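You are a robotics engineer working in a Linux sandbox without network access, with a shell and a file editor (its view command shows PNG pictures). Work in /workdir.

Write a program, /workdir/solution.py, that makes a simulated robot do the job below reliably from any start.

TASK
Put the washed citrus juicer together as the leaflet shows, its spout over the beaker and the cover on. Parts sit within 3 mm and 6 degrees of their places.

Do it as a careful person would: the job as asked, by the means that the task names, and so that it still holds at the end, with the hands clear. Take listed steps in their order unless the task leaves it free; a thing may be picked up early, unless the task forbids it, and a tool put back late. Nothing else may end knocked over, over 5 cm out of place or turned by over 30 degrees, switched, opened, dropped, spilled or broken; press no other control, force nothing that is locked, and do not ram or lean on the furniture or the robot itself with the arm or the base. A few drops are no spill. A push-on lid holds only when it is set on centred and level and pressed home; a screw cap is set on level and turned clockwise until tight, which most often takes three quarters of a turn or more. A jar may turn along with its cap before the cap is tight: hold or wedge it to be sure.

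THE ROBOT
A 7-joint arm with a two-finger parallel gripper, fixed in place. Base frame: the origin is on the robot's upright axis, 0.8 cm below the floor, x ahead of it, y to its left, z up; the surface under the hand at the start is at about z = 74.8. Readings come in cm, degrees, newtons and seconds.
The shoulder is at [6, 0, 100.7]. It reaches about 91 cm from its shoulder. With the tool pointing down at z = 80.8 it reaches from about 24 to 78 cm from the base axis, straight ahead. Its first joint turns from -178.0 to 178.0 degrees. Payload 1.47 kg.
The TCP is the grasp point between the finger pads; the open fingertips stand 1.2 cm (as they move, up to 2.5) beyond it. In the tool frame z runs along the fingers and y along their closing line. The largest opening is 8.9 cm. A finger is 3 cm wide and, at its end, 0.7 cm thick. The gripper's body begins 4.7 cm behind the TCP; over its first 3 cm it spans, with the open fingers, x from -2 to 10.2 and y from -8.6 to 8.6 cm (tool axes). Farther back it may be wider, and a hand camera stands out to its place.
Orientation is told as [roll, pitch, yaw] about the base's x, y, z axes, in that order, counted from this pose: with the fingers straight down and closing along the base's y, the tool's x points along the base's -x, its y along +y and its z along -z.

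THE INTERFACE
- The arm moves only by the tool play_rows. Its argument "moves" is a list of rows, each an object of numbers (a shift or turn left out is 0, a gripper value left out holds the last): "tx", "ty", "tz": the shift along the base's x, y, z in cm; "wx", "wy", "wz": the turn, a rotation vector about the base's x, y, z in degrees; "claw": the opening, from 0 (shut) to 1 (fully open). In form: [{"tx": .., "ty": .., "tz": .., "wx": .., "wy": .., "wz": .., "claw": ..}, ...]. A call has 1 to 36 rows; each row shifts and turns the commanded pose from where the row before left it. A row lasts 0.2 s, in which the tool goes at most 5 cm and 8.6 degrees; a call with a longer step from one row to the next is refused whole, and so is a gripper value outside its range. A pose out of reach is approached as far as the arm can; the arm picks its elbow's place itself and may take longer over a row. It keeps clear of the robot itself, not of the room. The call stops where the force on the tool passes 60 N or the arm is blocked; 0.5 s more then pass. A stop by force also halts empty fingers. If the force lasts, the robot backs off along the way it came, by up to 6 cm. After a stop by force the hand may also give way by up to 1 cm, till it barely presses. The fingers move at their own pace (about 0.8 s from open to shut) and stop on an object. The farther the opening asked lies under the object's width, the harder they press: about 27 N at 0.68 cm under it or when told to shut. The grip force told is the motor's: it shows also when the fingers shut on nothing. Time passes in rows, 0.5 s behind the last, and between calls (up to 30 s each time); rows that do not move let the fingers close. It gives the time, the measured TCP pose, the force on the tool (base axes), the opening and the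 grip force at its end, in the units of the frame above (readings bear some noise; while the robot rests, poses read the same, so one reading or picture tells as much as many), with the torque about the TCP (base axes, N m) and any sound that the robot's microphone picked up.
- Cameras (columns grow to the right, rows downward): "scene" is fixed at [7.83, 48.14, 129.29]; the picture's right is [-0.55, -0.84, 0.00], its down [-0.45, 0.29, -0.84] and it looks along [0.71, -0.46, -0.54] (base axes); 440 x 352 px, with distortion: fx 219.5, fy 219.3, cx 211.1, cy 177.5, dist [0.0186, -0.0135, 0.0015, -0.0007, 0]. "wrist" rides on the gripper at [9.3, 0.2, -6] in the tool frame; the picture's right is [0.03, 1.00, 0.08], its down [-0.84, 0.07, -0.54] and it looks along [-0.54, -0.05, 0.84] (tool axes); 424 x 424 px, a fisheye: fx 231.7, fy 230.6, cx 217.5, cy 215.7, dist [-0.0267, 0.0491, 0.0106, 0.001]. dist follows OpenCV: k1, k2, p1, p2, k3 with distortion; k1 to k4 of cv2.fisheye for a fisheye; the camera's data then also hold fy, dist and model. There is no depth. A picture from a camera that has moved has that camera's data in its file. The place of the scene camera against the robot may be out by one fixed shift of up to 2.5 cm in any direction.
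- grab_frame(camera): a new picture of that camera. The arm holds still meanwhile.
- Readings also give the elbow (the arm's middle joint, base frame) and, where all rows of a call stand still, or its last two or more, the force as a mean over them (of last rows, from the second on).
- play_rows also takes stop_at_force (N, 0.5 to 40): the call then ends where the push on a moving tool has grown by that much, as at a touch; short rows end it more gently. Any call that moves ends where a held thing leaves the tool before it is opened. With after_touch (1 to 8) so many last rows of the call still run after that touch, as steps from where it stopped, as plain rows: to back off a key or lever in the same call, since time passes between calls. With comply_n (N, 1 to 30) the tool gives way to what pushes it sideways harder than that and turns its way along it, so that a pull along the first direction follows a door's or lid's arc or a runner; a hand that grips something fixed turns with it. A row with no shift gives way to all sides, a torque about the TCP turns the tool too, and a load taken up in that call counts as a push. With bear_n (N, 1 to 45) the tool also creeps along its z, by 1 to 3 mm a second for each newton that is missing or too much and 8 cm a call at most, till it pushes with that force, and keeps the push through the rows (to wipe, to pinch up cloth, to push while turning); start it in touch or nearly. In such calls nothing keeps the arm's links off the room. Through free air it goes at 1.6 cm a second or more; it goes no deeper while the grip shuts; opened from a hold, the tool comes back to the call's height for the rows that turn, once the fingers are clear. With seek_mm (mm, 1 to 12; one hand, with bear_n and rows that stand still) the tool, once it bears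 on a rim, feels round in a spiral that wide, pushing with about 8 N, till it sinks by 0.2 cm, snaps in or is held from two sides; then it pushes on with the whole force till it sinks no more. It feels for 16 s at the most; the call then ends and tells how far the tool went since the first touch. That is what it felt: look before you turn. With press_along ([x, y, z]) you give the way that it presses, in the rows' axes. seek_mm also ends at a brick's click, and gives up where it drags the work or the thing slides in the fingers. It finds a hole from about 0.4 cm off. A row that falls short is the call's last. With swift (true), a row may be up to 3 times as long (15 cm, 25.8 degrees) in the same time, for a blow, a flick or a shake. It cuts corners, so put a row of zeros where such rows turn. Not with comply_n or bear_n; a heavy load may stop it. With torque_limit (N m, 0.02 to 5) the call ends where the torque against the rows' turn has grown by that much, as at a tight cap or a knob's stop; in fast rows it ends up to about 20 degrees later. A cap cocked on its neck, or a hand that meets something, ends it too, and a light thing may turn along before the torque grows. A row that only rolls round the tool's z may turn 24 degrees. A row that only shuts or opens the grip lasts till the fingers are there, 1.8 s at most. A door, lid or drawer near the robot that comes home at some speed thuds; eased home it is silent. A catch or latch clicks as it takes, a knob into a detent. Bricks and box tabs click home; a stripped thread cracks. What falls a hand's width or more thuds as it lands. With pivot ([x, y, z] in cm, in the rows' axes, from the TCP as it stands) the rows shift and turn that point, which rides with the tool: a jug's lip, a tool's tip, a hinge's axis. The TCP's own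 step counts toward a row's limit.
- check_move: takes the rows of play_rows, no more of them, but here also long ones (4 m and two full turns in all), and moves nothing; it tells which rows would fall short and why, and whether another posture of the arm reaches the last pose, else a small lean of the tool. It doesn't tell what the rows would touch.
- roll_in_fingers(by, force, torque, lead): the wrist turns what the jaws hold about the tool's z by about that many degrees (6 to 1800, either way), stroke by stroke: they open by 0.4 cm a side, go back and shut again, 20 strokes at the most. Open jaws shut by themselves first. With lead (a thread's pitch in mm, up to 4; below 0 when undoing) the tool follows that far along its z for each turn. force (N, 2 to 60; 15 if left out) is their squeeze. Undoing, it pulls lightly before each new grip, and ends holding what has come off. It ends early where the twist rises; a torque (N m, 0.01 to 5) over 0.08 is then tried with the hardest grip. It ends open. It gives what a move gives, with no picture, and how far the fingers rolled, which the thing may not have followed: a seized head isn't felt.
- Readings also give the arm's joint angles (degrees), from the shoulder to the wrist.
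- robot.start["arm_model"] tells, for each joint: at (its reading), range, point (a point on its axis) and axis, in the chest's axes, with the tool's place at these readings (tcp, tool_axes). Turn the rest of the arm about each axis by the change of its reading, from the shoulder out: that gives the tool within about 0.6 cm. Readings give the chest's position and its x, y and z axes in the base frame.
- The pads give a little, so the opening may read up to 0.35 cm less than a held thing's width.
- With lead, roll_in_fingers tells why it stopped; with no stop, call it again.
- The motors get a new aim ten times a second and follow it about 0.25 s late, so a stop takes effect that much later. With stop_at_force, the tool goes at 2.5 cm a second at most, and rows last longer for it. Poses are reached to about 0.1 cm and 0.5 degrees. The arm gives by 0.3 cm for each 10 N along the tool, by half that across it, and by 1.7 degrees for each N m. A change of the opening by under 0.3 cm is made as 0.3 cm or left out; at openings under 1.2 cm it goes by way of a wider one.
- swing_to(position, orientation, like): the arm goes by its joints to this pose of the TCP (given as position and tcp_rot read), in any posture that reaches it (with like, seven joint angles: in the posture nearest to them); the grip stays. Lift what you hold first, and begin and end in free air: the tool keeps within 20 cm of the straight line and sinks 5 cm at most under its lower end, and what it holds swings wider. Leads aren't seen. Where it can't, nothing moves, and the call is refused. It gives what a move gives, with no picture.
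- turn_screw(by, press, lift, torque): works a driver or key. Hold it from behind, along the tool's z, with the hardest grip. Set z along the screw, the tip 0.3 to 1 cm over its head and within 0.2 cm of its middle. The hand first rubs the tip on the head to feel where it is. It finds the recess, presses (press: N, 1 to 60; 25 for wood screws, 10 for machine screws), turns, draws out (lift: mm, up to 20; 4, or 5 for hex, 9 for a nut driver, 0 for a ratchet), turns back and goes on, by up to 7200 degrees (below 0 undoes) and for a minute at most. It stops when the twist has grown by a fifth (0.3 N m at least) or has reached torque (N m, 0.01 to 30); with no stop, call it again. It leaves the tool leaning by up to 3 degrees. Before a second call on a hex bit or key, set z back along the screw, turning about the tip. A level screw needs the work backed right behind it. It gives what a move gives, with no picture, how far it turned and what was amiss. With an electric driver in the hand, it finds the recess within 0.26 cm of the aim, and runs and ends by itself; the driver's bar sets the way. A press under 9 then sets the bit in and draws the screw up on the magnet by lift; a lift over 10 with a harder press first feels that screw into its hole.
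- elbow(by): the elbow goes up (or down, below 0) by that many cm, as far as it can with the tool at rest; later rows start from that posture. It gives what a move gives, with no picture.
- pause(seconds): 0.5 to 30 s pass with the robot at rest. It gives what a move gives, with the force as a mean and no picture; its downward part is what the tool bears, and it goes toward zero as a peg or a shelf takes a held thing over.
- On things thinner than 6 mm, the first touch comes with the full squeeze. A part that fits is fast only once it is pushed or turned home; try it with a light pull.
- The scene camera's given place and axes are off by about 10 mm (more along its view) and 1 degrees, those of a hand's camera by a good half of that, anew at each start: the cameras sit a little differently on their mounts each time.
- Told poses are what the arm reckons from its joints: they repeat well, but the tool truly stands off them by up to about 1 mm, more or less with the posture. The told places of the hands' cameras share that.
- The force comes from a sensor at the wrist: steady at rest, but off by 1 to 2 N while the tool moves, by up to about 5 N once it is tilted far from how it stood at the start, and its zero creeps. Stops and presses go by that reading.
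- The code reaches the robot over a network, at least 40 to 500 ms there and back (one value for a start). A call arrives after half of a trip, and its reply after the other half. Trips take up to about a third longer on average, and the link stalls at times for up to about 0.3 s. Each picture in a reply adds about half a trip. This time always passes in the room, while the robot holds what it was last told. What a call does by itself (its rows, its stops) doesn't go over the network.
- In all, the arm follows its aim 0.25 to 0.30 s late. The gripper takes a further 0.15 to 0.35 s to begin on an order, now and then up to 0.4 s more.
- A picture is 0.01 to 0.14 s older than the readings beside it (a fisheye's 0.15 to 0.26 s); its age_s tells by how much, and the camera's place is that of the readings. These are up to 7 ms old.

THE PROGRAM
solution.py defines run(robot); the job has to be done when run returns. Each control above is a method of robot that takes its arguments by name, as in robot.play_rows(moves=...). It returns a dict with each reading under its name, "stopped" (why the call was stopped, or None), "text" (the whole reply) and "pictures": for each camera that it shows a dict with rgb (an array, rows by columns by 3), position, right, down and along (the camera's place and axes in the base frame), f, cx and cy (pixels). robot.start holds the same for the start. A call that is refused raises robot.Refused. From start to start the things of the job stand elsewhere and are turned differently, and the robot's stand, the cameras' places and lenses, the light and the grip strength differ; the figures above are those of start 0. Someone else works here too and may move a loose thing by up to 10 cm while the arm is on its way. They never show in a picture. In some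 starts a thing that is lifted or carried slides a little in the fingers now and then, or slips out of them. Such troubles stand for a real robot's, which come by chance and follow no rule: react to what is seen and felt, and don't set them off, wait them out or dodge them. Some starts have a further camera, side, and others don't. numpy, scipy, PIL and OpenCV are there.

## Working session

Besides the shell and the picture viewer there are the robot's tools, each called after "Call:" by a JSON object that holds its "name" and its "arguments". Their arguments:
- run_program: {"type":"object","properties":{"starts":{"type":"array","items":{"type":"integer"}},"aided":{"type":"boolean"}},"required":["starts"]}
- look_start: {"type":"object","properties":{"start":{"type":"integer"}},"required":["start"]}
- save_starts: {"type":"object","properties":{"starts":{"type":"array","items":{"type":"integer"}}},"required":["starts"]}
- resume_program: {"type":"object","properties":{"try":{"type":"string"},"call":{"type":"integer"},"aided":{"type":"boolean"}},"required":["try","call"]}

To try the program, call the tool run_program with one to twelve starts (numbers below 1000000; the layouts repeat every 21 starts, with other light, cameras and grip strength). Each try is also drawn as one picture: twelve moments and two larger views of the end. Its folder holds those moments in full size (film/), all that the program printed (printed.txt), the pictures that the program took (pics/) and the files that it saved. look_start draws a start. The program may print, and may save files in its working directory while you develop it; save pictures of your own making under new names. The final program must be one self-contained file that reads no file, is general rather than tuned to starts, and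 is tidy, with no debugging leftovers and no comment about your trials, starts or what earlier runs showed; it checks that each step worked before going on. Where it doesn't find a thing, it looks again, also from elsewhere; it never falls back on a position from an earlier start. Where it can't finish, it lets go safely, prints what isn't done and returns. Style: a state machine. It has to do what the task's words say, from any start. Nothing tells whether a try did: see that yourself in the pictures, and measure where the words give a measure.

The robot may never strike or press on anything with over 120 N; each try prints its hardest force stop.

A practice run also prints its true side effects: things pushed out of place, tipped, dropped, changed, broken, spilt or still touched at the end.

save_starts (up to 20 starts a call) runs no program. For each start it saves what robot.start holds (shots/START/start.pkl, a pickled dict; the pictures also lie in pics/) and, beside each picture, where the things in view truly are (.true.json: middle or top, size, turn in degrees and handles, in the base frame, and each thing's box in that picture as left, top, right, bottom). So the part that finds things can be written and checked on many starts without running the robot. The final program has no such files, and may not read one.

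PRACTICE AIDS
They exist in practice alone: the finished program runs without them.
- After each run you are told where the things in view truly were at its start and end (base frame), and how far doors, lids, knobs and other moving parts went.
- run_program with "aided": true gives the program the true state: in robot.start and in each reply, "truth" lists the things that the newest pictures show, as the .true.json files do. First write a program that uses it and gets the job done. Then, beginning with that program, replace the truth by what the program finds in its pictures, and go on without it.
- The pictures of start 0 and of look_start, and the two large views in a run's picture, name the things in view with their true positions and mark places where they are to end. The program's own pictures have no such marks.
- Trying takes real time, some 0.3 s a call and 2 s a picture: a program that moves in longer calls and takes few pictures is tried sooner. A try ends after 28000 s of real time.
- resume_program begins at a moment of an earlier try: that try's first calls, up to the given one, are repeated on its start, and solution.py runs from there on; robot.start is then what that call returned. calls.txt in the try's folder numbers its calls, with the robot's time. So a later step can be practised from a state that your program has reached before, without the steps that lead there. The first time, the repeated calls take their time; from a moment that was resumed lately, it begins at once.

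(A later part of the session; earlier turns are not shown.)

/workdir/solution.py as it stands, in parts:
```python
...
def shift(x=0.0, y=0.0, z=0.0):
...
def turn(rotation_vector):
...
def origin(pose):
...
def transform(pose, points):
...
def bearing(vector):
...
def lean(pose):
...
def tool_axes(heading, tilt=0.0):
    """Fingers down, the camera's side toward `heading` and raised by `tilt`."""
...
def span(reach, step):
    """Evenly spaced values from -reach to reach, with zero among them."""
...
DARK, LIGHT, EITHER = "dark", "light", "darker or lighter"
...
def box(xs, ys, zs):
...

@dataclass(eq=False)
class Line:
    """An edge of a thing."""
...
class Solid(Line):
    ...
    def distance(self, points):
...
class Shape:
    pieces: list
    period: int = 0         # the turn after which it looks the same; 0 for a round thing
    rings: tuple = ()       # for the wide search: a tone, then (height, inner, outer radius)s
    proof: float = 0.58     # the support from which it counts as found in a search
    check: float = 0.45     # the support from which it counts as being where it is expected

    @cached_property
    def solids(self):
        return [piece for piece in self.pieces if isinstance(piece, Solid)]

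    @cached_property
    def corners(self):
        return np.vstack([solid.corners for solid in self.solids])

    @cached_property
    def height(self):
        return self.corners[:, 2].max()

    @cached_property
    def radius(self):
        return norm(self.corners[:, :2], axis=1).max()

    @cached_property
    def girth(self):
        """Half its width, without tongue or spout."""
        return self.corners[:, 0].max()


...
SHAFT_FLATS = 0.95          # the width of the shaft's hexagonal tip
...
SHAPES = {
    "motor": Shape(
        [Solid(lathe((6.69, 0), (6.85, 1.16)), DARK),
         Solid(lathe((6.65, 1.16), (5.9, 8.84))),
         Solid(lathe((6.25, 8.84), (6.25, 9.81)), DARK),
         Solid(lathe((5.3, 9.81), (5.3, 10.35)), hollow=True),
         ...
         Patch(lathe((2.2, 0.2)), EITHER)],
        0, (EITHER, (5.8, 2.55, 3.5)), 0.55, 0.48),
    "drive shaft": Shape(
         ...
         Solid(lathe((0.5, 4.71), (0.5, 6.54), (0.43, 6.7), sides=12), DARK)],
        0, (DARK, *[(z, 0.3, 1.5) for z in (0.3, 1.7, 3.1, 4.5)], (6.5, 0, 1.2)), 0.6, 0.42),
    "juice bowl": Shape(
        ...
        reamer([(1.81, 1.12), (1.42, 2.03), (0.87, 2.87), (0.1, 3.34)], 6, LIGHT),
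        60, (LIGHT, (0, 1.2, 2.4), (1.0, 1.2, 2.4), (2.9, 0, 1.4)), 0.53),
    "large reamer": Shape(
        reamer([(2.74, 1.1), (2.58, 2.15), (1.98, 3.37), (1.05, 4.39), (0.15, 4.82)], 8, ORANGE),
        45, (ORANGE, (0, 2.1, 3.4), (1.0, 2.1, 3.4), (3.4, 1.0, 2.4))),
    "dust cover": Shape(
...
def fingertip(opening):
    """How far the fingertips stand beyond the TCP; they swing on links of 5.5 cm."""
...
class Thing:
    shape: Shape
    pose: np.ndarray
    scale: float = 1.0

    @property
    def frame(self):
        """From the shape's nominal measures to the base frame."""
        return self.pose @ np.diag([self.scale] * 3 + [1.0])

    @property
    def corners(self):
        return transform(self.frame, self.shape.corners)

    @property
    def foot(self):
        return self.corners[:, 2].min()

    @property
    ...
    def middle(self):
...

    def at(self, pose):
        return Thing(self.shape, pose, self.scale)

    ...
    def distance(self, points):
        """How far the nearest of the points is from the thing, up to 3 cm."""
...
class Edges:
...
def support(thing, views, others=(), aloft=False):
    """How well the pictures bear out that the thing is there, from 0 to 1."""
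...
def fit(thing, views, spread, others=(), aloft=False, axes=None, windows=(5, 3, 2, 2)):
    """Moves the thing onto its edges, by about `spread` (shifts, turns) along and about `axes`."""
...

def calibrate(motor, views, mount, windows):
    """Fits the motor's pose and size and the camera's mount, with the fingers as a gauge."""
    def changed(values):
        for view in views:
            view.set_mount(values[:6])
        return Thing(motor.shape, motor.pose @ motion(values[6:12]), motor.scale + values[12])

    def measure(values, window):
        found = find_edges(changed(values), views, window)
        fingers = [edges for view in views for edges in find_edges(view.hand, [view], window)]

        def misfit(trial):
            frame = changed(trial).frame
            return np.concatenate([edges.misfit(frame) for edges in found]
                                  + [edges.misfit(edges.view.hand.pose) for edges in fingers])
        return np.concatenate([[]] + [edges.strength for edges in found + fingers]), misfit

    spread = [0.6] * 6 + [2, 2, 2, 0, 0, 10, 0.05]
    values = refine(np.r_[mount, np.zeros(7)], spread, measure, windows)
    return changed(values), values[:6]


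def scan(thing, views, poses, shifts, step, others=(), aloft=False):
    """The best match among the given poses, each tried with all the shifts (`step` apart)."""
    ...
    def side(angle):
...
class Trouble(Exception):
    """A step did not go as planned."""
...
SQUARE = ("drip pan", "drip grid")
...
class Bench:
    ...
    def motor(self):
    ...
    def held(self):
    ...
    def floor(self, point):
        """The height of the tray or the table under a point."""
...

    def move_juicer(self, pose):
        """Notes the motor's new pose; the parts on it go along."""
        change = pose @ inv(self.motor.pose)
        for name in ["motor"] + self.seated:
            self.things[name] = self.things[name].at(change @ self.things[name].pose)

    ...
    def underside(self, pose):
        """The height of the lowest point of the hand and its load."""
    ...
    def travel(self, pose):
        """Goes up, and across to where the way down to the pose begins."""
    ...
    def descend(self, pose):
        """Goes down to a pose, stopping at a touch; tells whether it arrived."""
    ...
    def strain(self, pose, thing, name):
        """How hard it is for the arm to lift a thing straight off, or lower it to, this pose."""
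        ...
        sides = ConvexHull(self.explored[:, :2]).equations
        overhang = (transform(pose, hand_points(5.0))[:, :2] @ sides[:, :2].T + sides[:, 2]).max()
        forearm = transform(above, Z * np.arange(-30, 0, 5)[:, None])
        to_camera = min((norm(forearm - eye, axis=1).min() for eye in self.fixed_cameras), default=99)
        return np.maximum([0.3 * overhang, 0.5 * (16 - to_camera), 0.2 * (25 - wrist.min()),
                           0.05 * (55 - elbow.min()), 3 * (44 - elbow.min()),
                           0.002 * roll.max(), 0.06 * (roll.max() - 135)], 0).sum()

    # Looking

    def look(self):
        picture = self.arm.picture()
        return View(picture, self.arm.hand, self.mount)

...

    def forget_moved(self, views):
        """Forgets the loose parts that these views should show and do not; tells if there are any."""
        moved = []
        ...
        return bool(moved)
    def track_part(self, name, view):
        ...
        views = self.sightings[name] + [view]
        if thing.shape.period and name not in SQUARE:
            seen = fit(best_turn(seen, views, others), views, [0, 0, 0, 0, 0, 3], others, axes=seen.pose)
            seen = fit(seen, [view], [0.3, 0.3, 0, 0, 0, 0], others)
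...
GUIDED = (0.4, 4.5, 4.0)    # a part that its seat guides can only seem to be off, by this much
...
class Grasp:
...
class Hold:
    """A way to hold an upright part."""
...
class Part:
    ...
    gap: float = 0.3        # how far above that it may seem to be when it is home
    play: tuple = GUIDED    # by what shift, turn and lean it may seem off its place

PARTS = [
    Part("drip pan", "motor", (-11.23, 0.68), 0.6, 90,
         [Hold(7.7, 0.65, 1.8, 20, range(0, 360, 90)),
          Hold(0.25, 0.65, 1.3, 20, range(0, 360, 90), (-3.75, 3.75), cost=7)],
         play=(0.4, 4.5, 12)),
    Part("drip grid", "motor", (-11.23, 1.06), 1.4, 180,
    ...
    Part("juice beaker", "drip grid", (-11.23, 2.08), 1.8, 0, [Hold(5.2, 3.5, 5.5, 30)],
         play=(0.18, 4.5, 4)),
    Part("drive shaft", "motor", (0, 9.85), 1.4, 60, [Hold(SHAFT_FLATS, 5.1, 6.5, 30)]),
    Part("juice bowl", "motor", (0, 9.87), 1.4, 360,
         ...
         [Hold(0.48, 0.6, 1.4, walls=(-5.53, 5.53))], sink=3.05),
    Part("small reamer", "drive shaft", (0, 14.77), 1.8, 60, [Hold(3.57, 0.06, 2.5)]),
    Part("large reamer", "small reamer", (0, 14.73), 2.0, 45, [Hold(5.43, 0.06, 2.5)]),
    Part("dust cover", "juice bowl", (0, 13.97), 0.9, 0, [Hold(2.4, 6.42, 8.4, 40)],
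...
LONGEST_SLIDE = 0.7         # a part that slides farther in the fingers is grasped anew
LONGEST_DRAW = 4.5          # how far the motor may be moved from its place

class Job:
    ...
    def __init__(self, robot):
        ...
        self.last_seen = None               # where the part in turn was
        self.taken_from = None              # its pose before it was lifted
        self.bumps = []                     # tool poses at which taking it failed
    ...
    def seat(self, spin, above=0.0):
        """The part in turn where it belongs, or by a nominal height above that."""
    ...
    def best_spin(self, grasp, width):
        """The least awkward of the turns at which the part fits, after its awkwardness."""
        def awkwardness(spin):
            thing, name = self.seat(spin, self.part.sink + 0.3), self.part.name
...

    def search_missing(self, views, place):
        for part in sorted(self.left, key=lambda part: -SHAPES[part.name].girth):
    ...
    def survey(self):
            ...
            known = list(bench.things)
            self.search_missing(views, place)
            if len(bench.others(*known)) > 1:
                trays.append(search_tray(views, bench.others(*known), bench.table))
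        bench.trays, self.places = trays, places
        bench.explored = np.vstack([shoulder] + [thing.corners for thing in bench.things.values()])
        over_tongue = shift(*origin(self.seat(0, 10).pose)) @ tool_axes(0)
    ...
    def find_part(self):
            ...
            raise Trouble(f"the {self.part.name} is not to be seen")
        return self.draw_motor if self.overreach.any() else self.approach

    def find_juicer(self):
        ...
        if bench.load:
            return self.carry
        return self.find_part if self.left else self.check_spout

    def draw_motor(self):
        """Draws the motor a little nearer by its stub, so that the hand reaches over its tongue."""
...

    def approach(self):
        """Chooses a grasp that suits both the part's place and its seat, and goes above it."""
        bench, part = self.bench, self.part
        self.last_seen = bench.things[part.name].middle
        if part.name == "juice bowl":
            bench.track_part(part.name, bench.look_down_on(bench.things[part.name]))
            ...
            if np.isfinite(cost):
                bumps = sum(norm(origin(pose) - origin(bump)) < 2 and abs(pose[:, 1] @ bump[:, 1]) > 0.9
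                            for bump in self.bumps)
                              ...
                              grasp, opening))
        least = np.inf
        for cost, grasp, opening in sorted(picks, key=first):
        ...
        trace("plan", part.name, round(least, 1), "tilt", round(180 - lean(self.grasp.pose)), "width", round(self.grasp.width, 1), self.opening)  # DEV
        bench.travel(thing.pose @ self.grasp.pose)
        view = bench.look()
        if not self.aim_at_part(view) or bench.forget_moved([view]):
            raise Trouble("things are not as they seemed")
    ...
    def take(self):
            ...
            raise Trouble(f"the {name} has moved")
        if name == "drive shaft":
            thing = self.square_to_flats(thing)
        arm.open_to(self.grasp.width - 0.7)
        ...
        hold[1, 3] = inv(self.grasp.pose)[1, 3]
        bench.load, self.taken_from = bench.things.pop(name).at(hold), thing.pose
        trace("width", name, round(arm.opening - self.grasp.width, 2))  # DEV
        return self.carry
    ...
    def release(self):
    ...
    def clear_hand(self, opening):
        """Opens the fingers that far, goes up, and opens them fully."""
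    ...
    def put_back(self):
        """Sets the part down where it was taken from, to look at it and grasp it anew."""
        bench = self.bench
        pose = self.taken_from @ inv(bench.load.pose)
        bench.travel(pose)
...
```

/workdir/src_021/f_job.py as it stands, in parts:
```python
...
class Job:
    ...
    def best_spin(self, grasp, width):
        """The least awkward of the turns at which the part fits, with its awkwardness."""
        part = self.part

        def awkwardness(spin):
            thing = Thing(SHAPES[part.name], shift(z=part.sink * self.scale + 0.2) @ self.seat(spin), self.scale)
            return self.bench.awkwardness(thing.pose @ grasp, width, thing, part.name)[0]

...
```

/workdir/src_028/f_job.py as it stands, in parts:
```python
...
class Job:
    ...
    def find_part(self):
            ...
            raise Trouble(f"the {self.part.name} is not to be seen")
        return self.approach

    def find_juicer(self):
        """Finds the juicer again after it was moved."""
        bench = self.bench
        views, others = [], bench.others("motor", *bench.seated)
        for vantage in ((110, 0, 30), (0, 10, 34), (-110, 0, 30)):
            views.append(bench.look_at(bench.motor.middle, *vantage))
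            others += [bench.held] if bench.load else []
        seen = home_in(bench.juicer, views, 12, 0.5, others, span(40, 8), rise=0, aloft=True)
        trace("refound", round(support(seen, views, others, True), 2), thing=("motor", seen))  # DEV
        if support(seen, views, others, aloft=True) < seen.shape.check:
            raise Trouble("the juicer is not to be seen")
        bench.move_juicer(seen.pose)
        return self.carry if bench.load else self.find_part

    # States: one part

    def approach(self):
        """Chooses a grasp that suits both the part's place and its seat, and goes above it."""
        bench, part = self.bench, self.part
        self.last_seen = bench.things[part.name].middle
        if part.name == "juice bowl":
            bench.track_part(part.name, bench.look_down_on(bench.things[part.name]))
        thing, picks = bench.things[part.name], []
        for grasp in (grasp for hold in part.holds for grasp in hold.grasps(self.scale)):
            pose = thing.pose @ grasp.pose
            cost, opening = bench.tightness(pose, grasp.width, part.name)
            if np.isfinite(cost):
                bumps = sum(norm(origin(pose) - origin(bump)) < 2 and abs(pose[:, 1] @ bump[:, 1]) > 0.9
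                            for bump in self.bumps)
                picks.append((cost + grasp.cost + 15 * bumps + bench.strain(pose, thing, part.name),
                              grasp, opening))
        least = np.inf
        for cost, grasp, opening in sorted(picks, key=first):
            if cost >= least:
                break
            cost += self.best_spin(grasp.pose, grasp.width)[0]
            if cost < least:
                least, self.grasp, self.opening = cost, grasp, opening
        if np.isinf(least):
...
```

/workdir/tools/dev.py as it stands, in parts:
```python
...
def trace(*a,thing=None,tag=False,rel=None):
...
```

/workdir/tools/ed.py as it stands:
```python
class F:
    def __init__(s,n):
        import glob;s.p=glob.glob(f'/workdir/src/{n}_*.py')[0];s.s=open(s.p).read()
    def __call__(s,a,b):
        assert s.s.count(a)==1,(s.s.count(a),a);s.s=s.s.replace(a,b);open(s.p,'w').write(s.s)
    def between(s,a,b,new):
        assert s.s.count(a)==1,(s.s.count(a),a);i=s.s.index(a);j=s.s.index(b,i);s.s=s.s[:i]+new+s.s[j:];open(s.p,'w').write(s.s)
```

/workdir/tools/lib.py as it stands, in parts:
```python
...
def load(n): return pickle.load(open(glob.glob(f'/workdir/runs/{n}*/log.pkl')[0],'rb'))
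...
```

Call:
{"name": "run_program", "arguments": {"starts": [127,130,135,138], "aided": true}}

```text
start 127: the program crashed; ended at 172 s after 85 calls; force stops 0; side effects: none; picture: runs/036_start127/film.png
truly, at the start (base frame, cm): juicer motor middle [56.6, -2.2, 78.8], turned -76.0 degrees; drip pan middle [48.1, 19.0, 74.5], turned -46.0 degrees; drip grid middle [45.3, 30.9, 74.9], turned -174.0 degrees; juice beaker middle [56.8, 16.0, 76.5], turned -93.0 degrees; drive shaft middle [46.1, -28.9, 77.0], turned 133.0 degrees; juice bowl middle [63.5, 27.8, 76.1], turned -156.0 degrees; pulp strainer middle [51.0, -41.8, 74.5], turned -97.0 degrees; small reamer middle [54.4, -29.4, 75.3], turned -124.0 degrees; large reamer middle [64.5, -29.2, 76.1], turned 130.0 degrees; dust cover middle [66.1, -43.8, 77.6], turned -91.0 degrees; parts tray middle [58.6, -38.2, 73.9], turned -87.0 degrees
truly, at the end (base frame, cm): juicer motor middle [56.6, -2.2, 78.8], turned -76.0 degrees; drip pan middle [48.1, 19.0, 74.5], turned -46.0 degrees; drip grid middle [45.3, 30.9, 74.9], turned -174.0 degrees; juice beaker middle [57.7, 16.7, 76.5], turned -92.0 degrees; drive shaft middle [23.2, -43.0, 74.1], turned 44.0 degrees; juice bowl middle [63.5, 27.8, 76.1], turned -156.0 degrees; pulp strainer middle [51.0, -41.8, 74.5], turned -97.0 degrees; small reamer middle [54.4, -29.4, 75.3], turned -124.0 degrees; large reamer middle [64.5, -29.2, 76.1], turned 130.0 degrees; dust cover middle [66.1, -43.8, 77.6], turned -91.0 degrees; parts tray middle [58.6, -38.2, 73.9], turned -87.0 degrees
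Traceback (most recent call last):
  File "solution.py", line 1804, in run
    try:JOB=Job(SPY);JOB.run()
                     ~~~~~~~^^
  File "solution.py", line 1294, in run
    state = state()
  File "solution.py", line 1489, in approach
    cost += self.best_spin(grasp.pose, grasp.width)[0]
            ~~~~~~~~~~~~~~^^^^^^^^^^^^^^^^^^^^^^^^^
  File "solution.py", line 1336, in best_spin
    return min((awkwardness(spin), spin) for spin in range(0, 360, self.part.period or 30))
  File "solution.py", line 1336, in <genexpr>
    return min((awkwardness(spin), spin) for spin in range(0, 360, self.part.period or 30))
                ~~~~~~~~~~~^^^^^^
  File "solution.py", line 1330, in awkwardness
    thing, name = self.seat(spin, self.part.sink + 0.3), self.part.name
                  ~~~~~~~~~^^^^^^^^^^^^^^^^^^^^^^^^^^^^
  File "solution.py", line 1321, in seat
    motor, base = self.bench.motor, self.bench.things[self.part.base]
                                    ~~~~~~~~~~~~~~~~~^^^^^^^^^^^^^^^^
KeyError: 'drive shaft'

start 130: the program crashed; ended at 192 s after 106 calls; force stops 0; side effects: none; picture: runs/036_start130/film.png
truly, at the start (base frame, cm): juicer motor middle [55.0, 5.8, 79.2], turned -143.0 degrees; drip pan middle [51.9, 29.5, 74.9], turned 39.0 degrees; drip grid middle [50.7, 39.8, 75.4], turned -51.0 degrees; juice beaker middle [62.1, 24.0, 77.0], turned 16.0 degrees; drive shaft middle [51.1, -20.2, 77.5], turned -136.0 degrees; juice bowl middle [69.0, -32.8, 76.5], turned -102.0 degrees; pulp strainer middle [54.3, -38.5, 75.0], turned -31.0 degrees; small reamer middle [59.2, -21.4, 75.8], turned 150.0 degrees; large reamer middle [69.4, -22.5, 76.5], turned -15.0 degrees; dust cover middle [65.0, 38.8, 78.1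], turned 111.0 degrees
truly, at the end (base frame, cm): juicer motor middle [55.0, 5.8, 79.2], turned -143.0 degrees; drip pan middle [51.9, 29.5, 74.9], turned 39.0 degrees; drip grid middle [50.7, 39.8, 75.4], turned -51.0 degrees; juice beaker middle [68.7, 24.3, 77.0], turned 4.0 degrees; drive shaft middle [51.0, -3.4, 74.5], turned -106.0 degrees; juice bowl middle [69.0, -32.8, 76.5], turned -102.0 degrees; pulp strainer middle [54.3, -38.5, 75.0], turned -31.0 degrees; small reamer middle [59.2, -21.4, 75.8], turned 150.0 degrees; large reamer middle [69.4, -22.5, 76.5], turned -15.0 degrees; dust cover middle [65.0, 38.8, 78.1], turned 111.0 degrees; parts tray middle [63.3, -31.1, 74.4], turned -90.0 degrees
take: the juice beaker is not where it was
Traceback (most recent call last):
  File "solution.py", line 1804, in run
    try:JOB=Job(SPY);JOB.run()
                     ~~~~~~~^^
  File "solution.py", line 1294, in run
    state = state()
  File "solution.py", line 1489, in approach
    cost += self.best_spin(grasp.pose, grasp.width)[0]
            ~~~~~~~~~~~~~~^^^^^^^^^^^^^^^^^^^^^^^^^
  File "solution.py", line 1336, in best_spin
    return min((awkwardness(spin), spin) for spin in range(0, 360, self.part.period or 30))
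  File "solution.py", line 1336, in <genexpr>
    return min((awkwardness(spin), spin) for spin in range(0, 360, self.part.period or 30))
                ~~~~~~~~~~~^^^^^^
  File "solution.py", line 1330, in awkwardness
    thing, name = self.seat(spin, self.part.sink + 0.3), self.part.name
                  ~~~~~~~~~^^^^^^^^^^^^^^^^^^^^^^^^^^^^
  File "solution.py", line 1321, in seat
    motor, base = self.bench.motor, self.bench.things[self.part.base]
                                    ~~~~~~~~~~~~~~~~~^^^^^^^^^^^^^^^^
KeyError: 'drive shaft'

start 135: the program crashed; ended at 172 s after 85 calls; force stops 0; side effects: none; picture: runs/036_start135/film.png
truly, at the start (base frame, cm): juicer motor middle [62.4, 2.7, 79.8], turned 121.0 degrees; drip pan middle [58.7, 38.9, 75.1], turned -108.0 degrees; drip grid middle [58.3, 28.1, 75.6], turned -130.0 degrees; juice beaker middle [68.4, 25.6, 77.3], turned -136.0 degrees; drive shaft middle [52.5, -14.5, 77.8], turned 11.0 degrees; juice bowl middle [75.7, 34.0, 76.8], turned -120.0 degrees; pulp strainer middle [53.4, -29.1, 75.2], turned -69.0 degrees; small reamer middle [58.4, -14.8, 76.0], turned -155.0 degrees; large reamer middle [65.9, -20.4, 76.8], turned -8.0 degrees; dust cover middle [69.0, -33.3, 78.5], turned 37.0 degrees
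truly, at the end (base frame, cm): juicer motor middle [62.4, 2.7, 79.8], turned 121.0 degrees; drip pan middle [58.7, 38.9, 75.1], turned -108.0 degrees; drip grid middle [58.3, 28.1, 75.6], turned -130.0 degrees; juice beaker middle [69.7, 26.3, 77.3], turned -124.0 degrees; drive shaft middle [49.2, -12.1, 75.5], turned 79.0 degrees; juice bowl middle [75.7, 34.0, 76.8], turned -120.0 degrees; pulp strainer middle [53.4, -29.1, 75.2], turned -69.0 degrees; small reamer middle [58.4, -14.8, 76.0], turned -155.0 degrees; large reamer middle [65.9, -20.4, 76.8], turned -8.0 degrees; dust cover middle [69.0, -33.3, 78.5], turned 37.0 degrees; parts tray middle [61.3, -26.6, 74.5], turned -99.0 degrees
Traceback (most recent call last):
  File "solution.py", line 1804, in run
    try:JOB=Job(SPY);JOB.run()
                     ~~~~~~~^^
  File "solution.py", line 1294, in run
    state = state()
  File "solution.py", line 1489, in approach
    cost += self.best_spin(grasp.pose, grasp.width)[0]
            ~~~~~~~~~~~~~~^^^^^^^^^^^^^^^^^^^^^^^^^
  File "solution.py", line 1336, in best_spin
    return min((awkwardness(spin), spin) for spin in range(0, 360, self.part.period or 30))
  File "solution.py", line 1336, in <genexpr>
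    return min((awkwardness(spin), spin) for spin in range(0, 360, self.part.period or 30))
                ~~~~~~~~~~~^^^^^^
  File "solution.py", line 1330, in awkwardness
    thing, name = self.seat(spin, self.part.sink + 0.3), self.part.name
                  ~~~~~~~~~^^^^^^^^^^^^^^^^^^^^^^^^^^^^
  File "solution.py", line 1321, in seat
    motor, base = self.bench.motor, self.bench.things[self.part.base]
                                    ~~~~~~~~~~~~~~~~~^^^^^^^^^^^^^^^^
KeyError: 'drive shaft'

start 138: the program crashed; ended at 156 s after 87 calls; force stops 0; side effects: none; picture: runs/036_start138/film.png
truly, at the start (base frame, cm): juicer motor middle [51.8, 44.4, 79.6], turned -19.0 degrees; drip pan middle [32.6, 51.8, 75.2], turned 43.0 degrees; drip grid middle [22.6, 57.9, 75.7], turned 8.0 degrees; juice beaker middle [68.3, 32.9, 77.3], turned 23.0 degrees; drive shaft middle [61.3, 21.8, 77.8], turned 159.0 degrees; juice bowl middle [33.2, 66.1, 76.8], turned 52.0 degrees; pulp strainer middle [73.3, 13.7, 75.2], turned -24.0 degrees; small reamer middle [65.8, 26.3, 76.0], turned -49.0 degrees; large reamer middle [40.5, 56.6, 76.8], turned -86.0 degrees; dust cover middle [78.9, 27.1, 78.4], turned -7.0 degrees
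truly, at the end (base frame, cm): juicer motor middle [51.8, 44.4, 79.6], turned -19.0 degrees; drip pan middle [32.6, 51.8, 75.2], turned 43.0 degrees; drip grid middle [22.6, 57.9, 75.7], turned 8.0 degrees; juice beaker middle [70.0, 33.1, 77.3], turned 21.0 degrees; drive shaft middle [58.9, 18.7, 75.5], turned -91.0 degrees; juice bowl middle [33.2, 66.1, 76.8], turned 52.0 degrees; pulp strainer middle [73.3, 13.7, 75.2], turned -24.0 degrees; small reamer middle [65.8, 26.3, 76.0], turned -49.0 degrees; large reamer middle [40.5, 56.6, 76.8], turned -86.0 degrees; dust cover middle [78.9, 27.1, 78.4], turned -7.0 degrees; parts tray middle [73.6, 23.7, 74.6], turned -35.0 degrees
Traceback (most recent call last):
  File "solution.py", line 1804, in run
    try:JOB=Job(SPY);JOB.run()
                     ~~~~~~~^^
  File "solution.py", line 1294, in run
    state = state()
  File "solution.py", line 1489, in approach
    cost += self.best_spin(grasp.pose, grasp.width)[0]
            ~~~~~~~~~~~~~~^^^^^^^^^^^^^^^^^^^^^^^^^
  File "solution.py", line 1336, in best_spin
    return min((awkwardness(spin), spin) for spin in range(0, 360, self.part.period or 30))
  File "solution.py", line 1336, in <genexpr>
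    return min((awkwardness(spin), spin) for spin in range(0, 360, self.part.period or 30))
                ~~~~~~~~~~~^^^^^^
  File "solution.py", line 1330, in awkwardness
    thing, name = self.seat(spin, self.part.sink + 0.3), self.part.name
                  ~~~~~~~~~^^^^^^^^^^^^^^^^^^^^^^^^^^^^
  File "solution.py", line 1321, in seat
    motor, base = self.bench.motor, self.bench.things[self.part.base]
                                    ~~~~~~~~~~~~~~~~~^^^^^^^^^^^^^^^^
KeyError: 'drive shaft'
```

```bash
cd /workdir/tools && export OMP_NUM_THREADS=1 && python - <<'E'
from ed import F
f=F('b')
f("""    check: float = 0.45     # the support from which it counts as being where it is expected
""","""    check: float = 0.45     # the support from which it counts as being where it is expected
    rests: tuple = ()       # the leans at which it can lie on its side
""")
f("0, (EITHER, (5.8, 2.55, 3.5)), 0.55, 0.48),","0, (EITHER, (5.8, 2.55, 3.5)), 0.55, 0.48, (87.4,)),")
f("(6.5, 0, 1.2)), 0.6, 0.42),","(6.5, 0, 1.2)), 0.6, 0.42, (90,)),")
f("(2.9, 0, 1.4)), 0.53),","(2.9, 0, 1.4)), 0.53, rests=(90, 113)),")
f("(3.4, 1.0, 2.4))),","(3.4, 1.0, 2.4)), rests=(99, 116)),")
f("""    def at(self, pose):
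""","""    @property
    def fallen(self):
        return lean(self.pose) > 45

    def at(self, pose):
""")
f=F('c')
f("""def calibrate(motor""",'''def fit_fallen(thing, views, others):
    """As `fit`, for a thing that lies on its side and may only slide and swivel."""
    return fit(thing, views, [0, 1, 1, 10, 0, 0], others, axes=shift(*thing.middle) @ turn(Y * 90))


def calibrate(motor''')
f=F('e')
f("""    def move_juicer(self, pose):""",'''    def resting(self, thing, place):
        """The thing, turned as it is, on the tray or the table with its middle over this place."""
        offset = np.r_[(place - thing.middle)[:2], self.floor(place) - thing.foot]
        return thing.at(shift(*offset) @ thing.pose)

    def move_juicer(self, pose):''')
f("""    # Looking
""",'''    def effort(self, thing, grasp, width, name):
        """How awkward it is to take or set down a thing with the tool at `grasp` in its frame."""
        tightness = self.tightness(thing.pose @ grasp, width, name)[0]
        return tightness if np.isinf(tightness) else tightness + self.strain(thing.pose @ grasp, thing, name)

    def free_places(self, name):
        """The places on the trays that are farthest from other things."""
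        places = np.vstack([transform(tray.pose, box(span(x - 5, 2.5), span(y - 5, 2.5), [0]))
                            for tray in self.trays for x, y, _ in [tray.shape.corners.max(axis=0)]])
        room = np.min([norm((places - other.middle)[:, :2], axis=1) - other.shape.radius
                       for other in self.others(name) if other not in self.trays], axis=0)
        return places[np.argsort(-room)[:8]]

    # Looking
''')
f("""    def forget_moved(self, views):""",'''    def search_fallen(self, name, views, middle):
        """As `search`, for a part that lies on its side."""
        shape, others = SHAPES[name], self.others()
        lying = [Thing(shape, turn(Z * heading) @ turn(Y * rest), self.motor.scale)
                 for heading in range(0, 360, 15) for rest in shape.rests]

        def best_about(place):
            poses = [self.resting(thing, place).pose for thing in lying]
            thing = scan(lying[0].at(poses[0]), views, poses, box(span(4, 0.5), span(4, 0.5), [0]), 0.5)
            thing = fit_fallen(self.resting(thing, thing.middle), views, others)
            free = min(other.distance(thing.middle[None]) for other in others) > 0.4 * shape.girth
            return support(thing, views, others) * free, thing

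        found = [best_about(place) for place in middle + box(span(16, 8), span(16, 8), [0])]
        score, thing = max(found, key=first)
        trace("fallen", name, np.round(sorted(f[0] for f in found)[-5:], 2), thing.middle, round(lean(thing.pose)))  # DEV
        if score > shape.proof:
            self.things[name], self.sightings[name] = thing, list(views)

    def forget_moved(self, views):''')
f("""        if thing.shape.period and name not in SQUARE:
            seen = fit(best_turn""","""        if thing.fallen:
            seen = fit_fallen(seen, [view], others)
        elif thing.shape.period and name not in SQUARE:
            seen = fit(best_turn""")
f=F('f')
f.between("        def awkwardness(spin):","    def search_missing",'''        part = self.part
        return min((self.bench.effort(self.seat(spin, part.sink + 0.3), grasp, width, part.name), spin)
                   for spin in range(0, 360, part.period or 30))

''')
f('"""The least awkward of the turns at which the part fits, after its awkwardness."""','"""The least awkward of the turns at which the part fits, after the effort that it takes."""')
f("""            self.search_missing(views, place)
        if self.part.name not in""","""            self.search_missing(views, place)
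            for part in self.left:
                if part.name not in bench.things and SHAPES[part.name].rests:
                    bench.search_fallen(part.name, views, place)
        if self.part.name not in""")
f("""        return self.draw_motor if self.overreach.any() else self.approach
""","""        self.last_seen = bench.things[self.part.name].middle
        if self.overreach.any():
            return self.draw_motor
        return self.plan_stand_up if bench.things[self.part.name].fallen else self.plan_grasp
""")
f('''    def approach(self):
        """Chooses a grasp that suits both the part's place and its seat, and goes above it."""
        bench, part = self.bench, self.part
        self.last_seen = bench.things[part.name].middle
''','''    def plan_grasp(self):
        """Chooses a grasp that suits both the part's place and its seat."""
        bench, part = self.bench, self.part
''')
f("""        bench.travel(thing.pose @ self.grasp.pose)
        view = bench.look()
""",'''        return self.approach

    def plan_stand_up(self):
        """Chooses how to take a fallen part, and where to set it upright.

        If there is no room for the slanting grasp that this needs, it is first laid elsewhere.
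        """
        bench, name = self.bench, self.part.name
        thing = bench.things[name]

        def easiest(choices):
            return min(((grasp.cost + bench.effort(posed, grasp.pose, grasp.width, name)
                         + 15 * self.bumps_at(posed.pose @ grasp.pose), posed, grasp)
                        for posed, grasp in choices), key=first, default=(np.inf, None, None))

        def set_down(angle):
            return [bench.resting(thing.at(turn(Z * heading) @ turn(Y * angle)), place)
                    for place in bench.free_places(name) for heading in range(0, 360, 30)]

        self.troubles += 1
        slanting = list(slanting_grasps(thing, self.part.waist))
        effort, _, self.grasp = easiest(product([thing], slanting))
        goals = set_down(0)
        if effort > FAIR_EFFORT:
            effort, _, self.grasp = easiest(product([thing], steep_grasps(thing, self.part.waist)))
            goals = [goal for goal in set_down(lean(thing.pose))
                     if easiest([(goal, slanting[0])])[0] < 0.6 * FAIR_EFFORT]
        further, goal, _ = easiest(product(goals, [self.grasp]))
        if np.isinf(effort + further):
            raise Trouble(f"there is no way to stand the {name} up")
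        self.resting_place = goal.pose
        self.opening = bench.tightness(thing.pose @ self.grasp.pose, self.grasp.width, name)[1]
        trace("stand", name, round(effort, 1), round(further, 1), "tilt", round(180 - lean(thing.pose @ self.grasp.pose)), "width", round(self.grasp.width, 1), self.opening, goal.middle, len(goals))  # DEV
        return self.approach

    def bumps_at(self, pose):
        """How often taking the part has failed with the tool near this pose."""
        return sum(norm(origin(pose) - origin(bump)) < 2 and abs(pose[:, 1] @ bump[:, 1]) > 0.9
                   for bump in self.bumps)

    def approach(self):
        bench = self.bench
        bench.travel(bench.things[self.part.name].pose @ self.grasp.pose)
        view = bench.look()
''')
f.between("                bumps = sum(norm(","        least = np.inf",'''                cost += grasp.cost + 15 * self.bumps_at(pose) + bench.strain(pose, thing, part.name)
                picks.append((cost, grasp, opening))
''')
f('        if name == "drive shaft":\n            thing = self.square','        if name == "drive shaft" and not thing.fallen:\n            thing = self.square')
f("""        bench.load, self.taken_from = bench.things.pop(name).at(hold), thing.pose
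""","""        bench.load = bench.things.pop(name).at(hold)
""")
f("""  # DEV
        return self.carry

    def square_to_flats""","""  # DEV
        if thing.fallen:
            return self.put_back
        self.resting_place = thing.pose
        return self.carry

    def square_to_flats""")
f("        self.taken_from = None              # its pose before it was lifted","        self.resting_place = None           # the pose in which it can be set down")
f("pose = self.taken_from @","pose = self.resting_place @")
f('"""Sets the part down where it was taken from, to look at it and grasp it anew."""','"""Sets the part down on its tray, to look at it and grasp it anew."""')
f("""    play: tuple = GUIDED    #""","""    waist: tuple = ()       # when it has fallen: its width, and from what height on it is held
    play: tuple = GUIDED    #""")
f("         play=(0.18, 4.5, 4)),","         waist=(5.1, 2.4), play=(0.18, 4.5, 4)),")
f("[Hold(SHAFT_FLATS, 5.1, 6.5, 30)]),","[Hold(SHAFT_FLATS, 5.1, 6.5, 30)],\n         waist=(1.62, 2.8)),")
f("[Hold(3.57, 0.06, 2.5)]),","[Hold(3.57, 0.06, 2.5)],\n         waist=(3.57, 0)),")
f("[Hold(5.43, 0.06, 2.5)]),","[Hold(5.43, 0.06, 2.5)],\n         waist=(5.43, 0)),")
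f("""@dataclass
class Part:""",'''def slanting_grasps(thing, waist, tilt=60):
    """Grasps of a fallen part from beyond its top, by which it can be turned upright."""
    width, slant = waist[0] * thing.scale, np.sin(np.radians(tilt))
    tips = transform(thing.frame, Z * waist[1])
    lowest = max(1.5 + (thing.foot + 0.25 - tips[2]) / slant, -0.5)
    for raised in np.arange(lowest, 1.0, 0.4):
        pose = (shift(*tips) @ tool_axes(bearing(-thing.pose[:3, 2]), tilt)
                @ shift(raised, 0, -fingertip(width)))
        yield Grasp(inv(thing.pose) @ pose, width, 2 * raised)


def steep_grasps(thing, waist):
    """Grasps of a fallen part from above, by its sides or by its ends."""
    by_sides = transform(thing.frame, Z * (waist[1] + 0.6)), waist[0] * thing.scale, 0
    by_ends = thing.middle, thing.shape.height * thing.scale, 90
    for (point, width, heading), flip, aside, depth in product((by_sides, by_ends), (0, 180),
                                                               (-1, 0, 1), (0.55, 1.2)):
        tips = np.r_[point[:2], max(point[2] - depth, thing.foot + 0.25)]
        pose = (shift(*tips) @ tool_axes(bearing(thing.pose[:3, 2]) + heading + flip)
                @ shift(aside, 0, -fingertip(width)))
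        yield Grasp(inv(thing.pose) @ pose, width, 0.08 * heading + abs(aside) - depth)


@dataclass
class Part:''')
f("LONGEST_DRAW = 4.5 ","FAIR_EFFORT = 25            # a grasp that takes more than this would touch something\nLONGEST_DRAW = 4.5 ")
E
cat > exp.py <<'E'

# ---- experiment: lay parts on their side first ----
RealJob=Job
class Job(RealJob):
    todo=['large reamer','small reamer','drive shaft','juice beaker'];laid=False
    @property
    def left(s):
        return [p for p in PARTS if p.name in s.todo[:1]] if s.todo and len(s.bench.seated)>1 else RealJob.left.fget(s)
    def plan_grasp(s):
        if s.laid:
            trace('UPRIGHT',s.todo[0],SPY.truth[s.todo[0]]);s.todo=s.todo[1:];s.laid=False;s.troubles=0;s.bumps=[]
            return s.find_part if s.todo else None
        return RealJob.plan_grasp(s)
    def recover(s):
        if s.laid and s.troubles>4:
            trace('GAVE UP',s.todo[0],SPY.truth[s.todo[0]]);s.todo=s.todo[1:];s.laid=False;s.troubles=0;s.bumps=[];s.bench.load=None;s.clear_hand(s.opening)
            return s.find_part if s.todo else None
        return RealJob.recover(s)
    def carry(s):
        if len(s.bench.seated)<2:return RealJob.carry(s)
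        arm,b=s.arm,s.bench;rng=np.random.default_rng(int(abs(arm.pose[0,3])*1000));n=s.part.name;C=[]
        for p in list(b.free_places(n)[::2])+[b.held.middle]:
            for h in range(0,360,30):
                T=tool_axes(h,80);th=b.resting(b.load.at(T@b.load.pose),p);P=th.pose@inv(b.load.pose);P=shift(z=b.table+1.9-b.underside(P))@P
                C.append((b.effort(th.at(P@b.load.pose),inv(b.load.pose),s.grasp.width,n)+rng.uniform(0,12),P))
        P=min(C,key=first)[1];b.travel(P);b.descend(P);s.release();b.things.pop(n);s.laid=True;s.places=s.places[:1]
        b.look();trace('dropped',n,SPY.truth[n],s.last_seen)
        return s.find_part
E
cd ..; cat src/[a-z]_*.py tools/dev.py tools/exp.py > solution.py; python -m py_compile solution.py
```

```text
(no output)
```

Call:
{"name": "run_program", "arguments": {"starts": [127,135,138], "aided": true}}

```text
start 127: the program ran to its end; ended at 909 s after 463 calls; force stops 0; side effects: none; picture: runs/037_start127/film.png
truly, at the start (base frame, cm): juicer motor middle [56.6, -2.2, 78.8], turned -76.0 degrees; drip pan middle [48.1, 19.0, 74.5], turned -46.0 degrees; drip grid middle [45.3, 30.9, 74.9], turned -174.0 degrees; juice beaker middle [56.8, 16.0, 76.5], turned -93.0 degrees; drive shaft middle [46.1, -28.9, 77.0], turned 133.0 degrees; juice bowl middle [63.5, 27.8, 76.1], turned -156.0 degrees; pulp strainer middle [51.0, -41.8, 74.5], turned -97.0 degrees; small reamer middle [54.4, -29.4, 75.3], turned -124.0 degrees; large reamer middle [64.5, -29.2, 76.1], turned 130.0 degrees; dust cover middle [66.1, -43.8, 77.6], turned -91.0 degrees; parts tray middle [58.6, -38.2, 73.9], turned -87.0 degrees
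truly, at the end (base frame, cm): juicer motor middle [56.6, -2.2, 78.8], turned -76.0 degrees; drip pan middle [50.0, -3.8, 74.8], turned -166.0 degrees; drip grid middle [50.0, -3.8, 75.7], turned 104.0 degrees; juice beaker middle [48.4, -31.0, 76.5], turned -143.0 degrees; drive shaft middle [57.5, -34.8, 74.5], turned 150.0 degrees; juice bowl middle [63.5, 27.8, 76.1], turned -156.0 degrees; pulp strainer middle [51.0, -41.8, 74.5], turned -97.0 degrees; small reamer middle [46.2, 25.5, 75.3], turned -92.0 degrees; large reamer middle [70.5, -27.3, 75.7], turned 114.0 degrees; dust cover middle [66.1, -43.8, 77.6], turned -91.0 degrees; parts tray middle [58.6, -38.2, 73.9], turned -87.0 degrees
carry: it found no way there; nothing moved
carry: it found no way there; nothing moved
carry: it found no way there; nothing moved
carry: it found no way there; nothing moved
carry: it found no way there; nothing moved
carry: it found no way there; nothing moved
carry: it found no way there; nothing moved
take: the large reamer is not where it was
carry: it found no way there; nothing moved
approach: the hand was stopped on its way across
approach: the hand was stopped on its way across
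carry: it found no way there; nothing moved
put_back: it found no way there; nothing moved
Not done: juice beaker, drive shaft, juice bowl, pulp strainer, small reamer, large reamer, dust cover

start 135: the program ran to its end; ended at 965 s after 459 calls; force stops 0; side effects: none; picture: runs/037_start135/film.png
truly, at the start (base frame, cm): juicer motor middle [62.4, 2.7, 79.8], turned 121.0 degrees; drip pan middle [58.7, 38.9, 75.1], turned -108.0 degrees; drip grid middle [58.3, 28.1, 75.6], turned -130.0 degrees; juice beaker middle [68.4, 25.6, 77.3], turned -136.0 degrees; drive shaft middle [52.5, -14.5, 77.8], turned 11.0 degrees; juice bowl middle [75.7, 34.0, 76.8], turned -120.0 degrees; pulp strainer middle [53.4, -29.1, 75.2], turned -69.0 degrees; small reamer middle [58.4, -14.8, 76.0], turned -155.0 degrees; large reamer middle [65.9, -20.4, 76.8], turned -8.0 degrees; dust cover middle [69.0, -33.3, 78.5], turned 37.0 degrees
truly, at the end (base frame, cm): juicer motor middle [62.3, 2.6, 79.8], turned 120.0 degrees; drip pan middle [68.5, 6.3, 75.5], turned 30.0 degrees; drip grid middle [68.5, 6.3, 76.4], turned -59.0 degrees; juice beaker middle [55.3, 28.8, 77.3], turned 163.0 degrees; juice bowl middle [75.7, 34.0, 76.8], turned -120.0 degrees; small reamer middle [53.8, 32.9, 75.7], turned 162.0 degrees; large reamer middle [60.0, 43.1, 76.8], turned -98.0 degrees; dust cover middle [69.0, -33.3, 78.5], turned 37.0 degrees; parts tray middle [68.4, 32.0, 74.5], turned -98.0 degrees
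carry: it found no way there; nothing moved
carry: it found no way there; nothing moved
carry: it found no way there; nothing moved
carry: it found no way there; nothing moved
carry: it found no way there; nothing moved
put_back: it found no way there; nothing moved
carry: it found no way there; nothing moved
carry: it found no way there; nothing moved
carry: it found no way there; nothing moved
put_back: it found no way there; nothing moved
Not done: juice beaker, drive shaft, juice bowl, pulp strainer, small reamer, large reamer, dust cover

start 138: the program ran to its end; ended at 759 s after 409 calls; force stops 0; side effects: none; picture: runs/037_start138/film.png
truly, at the start (base frame, cm): juicer motor middle [51.8, 44.4, 79.6], turned -19.0 degrees; drip pan middle [32.6, 51.8, 75.2], turned 43.0 degrees; drip grid middle [22.6, 57.9, 75.7], turned 8.0 degrees; juice beaker middle [68.3, 32.9, 77.3], turned 23.0 degrees; drive shaft middle [61.3, 21.8, 77.8], turned 159.0 degrees; juice bowl middle [33.2, 66.1, 76.8], turned 52.0 degrees; pulp strainer middle [73.3, 13.7, 75.2], turned -24.0 degrees; small reamer middle [65.8, 26.3, 76.0], turned -49.0 degrees; large reamer middle [40.5, 56.6, 76.8], turned -86.0 degrees; dust cover middle [78.9, 27.1, 78.4], turned -7.0 degrees
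truly, at the end (base frame, cm): juicer motor middle [51.7, 44.1, 79.6], turned -19.0 degrees; drip pan middle [49.3, 37.4, 75.6], turned -109.0 degrees; drip grid middle [49.2, 37.4, 76.4], turned -19.0 degrees; juice bowl middle [33.2, 66.1, 76.8], turned 52.0 degrees; pulp strainer middle [73.3, 13.8, 75.2], turned -24.0 degrees; small reamer middle [29.9, 57.5, 76.0], turned -28.0 degrees; large reamer middle [36.8, 59.6, 76.6], turned 28.0 degrees; dust cover middle [78.9, 27.1, 78.4], turned -7.0 degrees; parts tray middle [32.9, 61.2, 74.6], turned -34.0 degrees; teal t-shirt middle [57.0, 77.7, 78.3], its own corners (two of the hem, then the upper outer ends) [[51.4, 70.1, 74.4], [56.3, 79.7, 74.1], [61.2, 63.0, 75.1], [47.9, 76.6, 74.0]], the middle of its top edge [67.0, 83.7, 74.4], 12% lying open
put_back: it found no way there; nothing moved
find_juicer: it found no way there; nothing moved
put_back: it found no way there; nothing moved
find_juicer: it found no way there; nothing moved
put_back: it found no way there; nothing moved
put_back: it found no way there; nothing moved
put_back: it found no way there; nothing moved
put_back: it found no way there; nothing moved
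find_part: the juice beaker is not to be seen
find_part: the juice beaker is not to be seen
Not done: juice beaker, drive shaft, juice bowl, pulp strainer, small reamer, large reamer, dust cover
```

```bash
cd /workdir/tools && cat > fl.sh <<'E'
for d in /workdir/runs/$1*; do echo "== $d"; grep -E "^(fallen|stand|dropped|UPRIGHT|GAVE|TROUBLE)" $d/trace.txt | sed "s/{'name': '[a-z ]*', //; s/'size.*'yaw'/yaw/; s/, 'foot.*}//; s/'//g; s/it found no way.*/NOWAY/; s/TROUBLE/T/" | cut -c1-120 | uniq -c | sed 's/^ *1 //; s/^ *//' ; done
E
sh fl.sh 037; grep -h -B2 "stopped on its way across" ../runs/037_*/trace.txt | cut -c1-330
```

```text
== /workdir/runs/037_start127
7 T carry NOWAY
dropped large reamer centre: [70.1, -26.5, 75.7], yaw: 112.0, tilt: 126 [ 68.45 -29.99  83.21]
fallen large reamer [0.25 0.32 0.46 0.76 0.8 ] [ 70.28 -26.39  75.9 ] 116
stand large reamer 3.9 5.7 tilt 60 width 5.4 7.4 [46.89 20.71 76.11] 96
T take the large reamer is not where it was
GAVE UP large reamer centre: [70.1, -26.5, 75.7], yaw: 112.0, tilt: 126
T carry NOWAY
dropped small reamer centre: [59.4, -31.8, 75.0], yaw: 63.0, tilt: 124 [ 60.95 -30.34  79.23]
fallen small reamer [0.36 0.36 0.36 0.36 0.7 ] [ 59.52 -31.79  75.15] 113
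stand small reamer 2.5 2.0 tilt 60 width 3.6 5.6 [46.48 25.69 75.37] 96
UPRIGHT small reamer centre: [46.2, 25.5, 75.3], yaw: -93.0, tilt: 0
dropped drive shaft centre: [51.9, -27.5, 74.5], yaw: 69.0, tilt: 90 [ 58.26 -30.66  82.29]
fallen drive shaft [0.17 0.32 0.45 0.52 0.63] [ 53.83 -28.13  74.53] 90
stand drive shaft 39.6 2.1 tilt 0 width 1.6 3.0 [ 58.54 -32.95  74.53] 42
fallen drive shaft [0.29 0.33 0.36 0.45 0.82] [ 57.58 -34.68  74.53] 90
stand drive shaft 22.1 3.3 tilt 60 width 1.6 3.6 [ 58.54 -32.95  77.05] 96
T approach the hand was stopped on its way across
stand drive shaft 22.1 3.3 tilt 60 width 1.6 3.6 [ 58.54 -32.95  77.05] 96
T approach the hand was stopped on its way across
GAVE UP drive shaft centre: [57.5, -34.8, 74.5], yaw: 150.0, tilt: 90
T carry NOWAY
dropped juice beaker centre: [62.2, -28.5, 76.1], yaw: -126.0, tilt: 87 [ 63.38 -30.21  80.35]
fallen juice beaker [0.32 0.36 0.44 0.49 0.78] [ 62.28 -28.4   76.13] 87
stand juice beaker 8.1 2.1 tilt 60 width 5.1 7.1 [ 48.42 -31.01  76.58] 96
T put_back NOWAY
UPRIGHT juice beaker centre: [48.4, -31.0, 76.5], yaw: -143.0, tilt: 0
== /workdir/runs/037_start135
dropped large reamer centre: [57.8, 23.6, 76.5], yaw: -176.0, tilt: 116 [55.2  28.73 83.79]
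fallen large reamer [0.09 0.37 0.46 0.57 0.9 ] [57.9  23.56 76.62] 116
stand large reamer 5.0 6.4 tilt 60 width 5.7 7.7 [59.92 43.18 76.84] 96
UPRIGHT large reamer centre: [60.0, 43.1, 76.8], yaw: -98.0, tilt: 0
5 T carry NOWAY
dropped small reamer centre: [55.6, 30.8, 75.7], yaw: -155.0, tilt: 124 [58.12 30.73 82.09]
fallen small reamer [0.14 0.18 0.19 0.29 0.77] [55.74 30.9  75.83] 113
stand small reamer 7.2 15.8 tilt 60 width 3.8 5.8 [55.31 28.69 76.06] 96
T put_back NOWAY
GAVE UP small reamer centre: [55.6, 30.8, 90.2], yaw: -154.0, tilt: 123
3 T carry NOWAY
dropped drive shaft centre: [51.5, -15.0, 75.1], yaw: 96.0, tilt: 90 [ 52.73 -14.66  79.22]
fallen drive shaft [0.   0.08 0.19 0.22 0.84] [ 51.58 -15.01  75.17] 90
stand drive shaft 11.4 3.2 tilt 60 width 1.7 3.1 [54.95 26.22 77.83] 96
T put_back NOWAY
GAVE UP drive shaft centre: [51.5, -15.0, 89.5], yaw: 96.0, tilt: 90
dropped juice beaker centre: [73.0, -19.0, 76.8], yaw: -104.0, tilt: 87 [ 75.97 -18.78  79.48]
fallen juice beaker [0.37 0.38 0.38 0.42 0.77] [ 73.04 -19.01  76.86] 87
stand juice beaker 8.5 3.0 tilt 60 width 5.4 7.4 [55.31 28.69 77.34] 96
UPRIGHT juice beaker centre: [55.3, 28.8, 77.3], yaw: 163.0, tilt: 0
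== /workdir/runs/037_start138
dropped large reamer centre: [29.2, 50.3, 76.5], yaw: 89.0, tilt: 116 [29.29 51.58 79.96]
fallen large reamer [0.12 0.14 0.15 0.27 0.82] [29.25 50.34 76.56] 116
stand large reamer 0.7 4.9 tilt 60 width 5.5 7.5 [32.76 52.17 76.77] 96
T put_back NOWAY
T find_juicer NOWAY
T put_back NOWAY
T find_juicer NOWAY
GAVE UP large reamer centre: [29.2, 50.3, 90.4], yaw: 90.0, tilt: 116
dropped small reamer centre: [28.1, 49.6, 75.7], yaw: -96.0, tilt: 124 [27.25 52.9  79.67]
fallen small reamer [0.18 0.18 0.2  0.57 0.78] [28.15 49.6  75.8 ] 113
stand small reamer 11.6 9.0 tilt 60 width 3.6 5.6 [32.76 52.17 76.02] 96
T put_back NOWAY
dropped small reamer centre: [29.9, 57.5, 76.0], yaw: -28.0, tilt: 0 [27.26 52.9  77.71]
UPRIGHT small reamer centre: [29.9, 57.5, 76.0], yaw: -28.0, tilt: 0
dropped drive shaft centre: [65.6, 19.4, 75.2], yaw: -90.0, tilt: 90 [66.52 22.46 79.22]
fallen drive shaft [0.33 0.48 0.5  0.5  0.87] [65.59 19.38 75.17] 90
stand drive shaft 6.4 3.3 tilt 60 width 1.6 3.6 [63.67 18.37 77.72] 96
T put_back NOWAY
dropped drive shaft centre: [62.2, 20.0, 75.2], yaw: -119.0, tilt: 90 [61.65 19.79 78.47]
fallen drive shaft [0.09 0.35 0.45 0.54 0.89] [62.18 20.04 75.17] 90
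stand drive shaft 6.0 3.3 tilt 60 width 1.6 3.0 [63.67 18.37 77.72] 96
T put_back NOWAY
dropped drive shaft centre: [62.2, 20.0, 75.2], yaw: 60.0, tilt: 90 [61.66 19.79 78.49]
fallen drive shaft [0.22 0.36 0.45 0.55 0.88] [62.14 19.97 75.17] 90
stand drive shaft 5.9 3.3 tilt 60 width 1.6 3.0 [63.67 18.37 77.72] 96
T put_back NOWAY
GAVE UP drive shaft centre: [62.1, 20.0, 89.1], yaw: 60.0, tilt: 90
dropped juice beaker centre: [62.1, 23.6, 77.0], yaw: 112.0, tilt: 82 [64.46 23.86 78.99]
fallen juice beaker [0.25 0.31 0.31 0.38 0.39] [61.95 23.86 76.79] 87
fallen juice beaker [0.31 0.34 0.37 0.38 0.39] [ 5.26 67.93 76.42] 87
T find_part the juice beaker is not to be seen
fallen juice beaker [0.28 0.3  0.31 0.39 0.44] [61.95 23.82 76.79] 87
fallen juice beaker [0.28 0.29 0.32 0.4  0.41] [11.74 75.13 76.42] 87
T find_part the juice beaker is not to be seen
GAVE UP juice beaker centre: [62.1, 23.6, 77.0], yaw: 112.0, tilt: 82
STATE approach drive shaft
      #382 swing t758 [56.74, -34.55, 94.5] [-20.3, 47.4, -144.0] F [-0.2, -0.4, -0.7] T [0.1, -0.06, -0.01] w 8.88 0.1 q [-51, 46, 0, 64, 45, 94, -103] the arm was blocked; the commanded pose is now the measured  {'the wrist leant on something, up to 17 N': '', 'hardest press of base, trunk or arm so far': '84 N'}
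TROUBLE approach the hand was stopped on its way across
--
STATE approach drive shaft
      #387 swing t763 [57.31, -34.17, 94.65] [-15.8, 50.6, -137.8] F [-0.4, -1.1, -0.9] T [0.17, -0.1, 0.01] w 8.88 0.1 q [-52, 47, 1, 63, 46, 95, -107] the arm was blocked; the commanded pose is now the measured  {'the wrist leant on something, up to 78 N': '', 'hardest press of base, trunk or arm so far': '84 N'}
TROUBLE approach the hand was stopped on its way across
```

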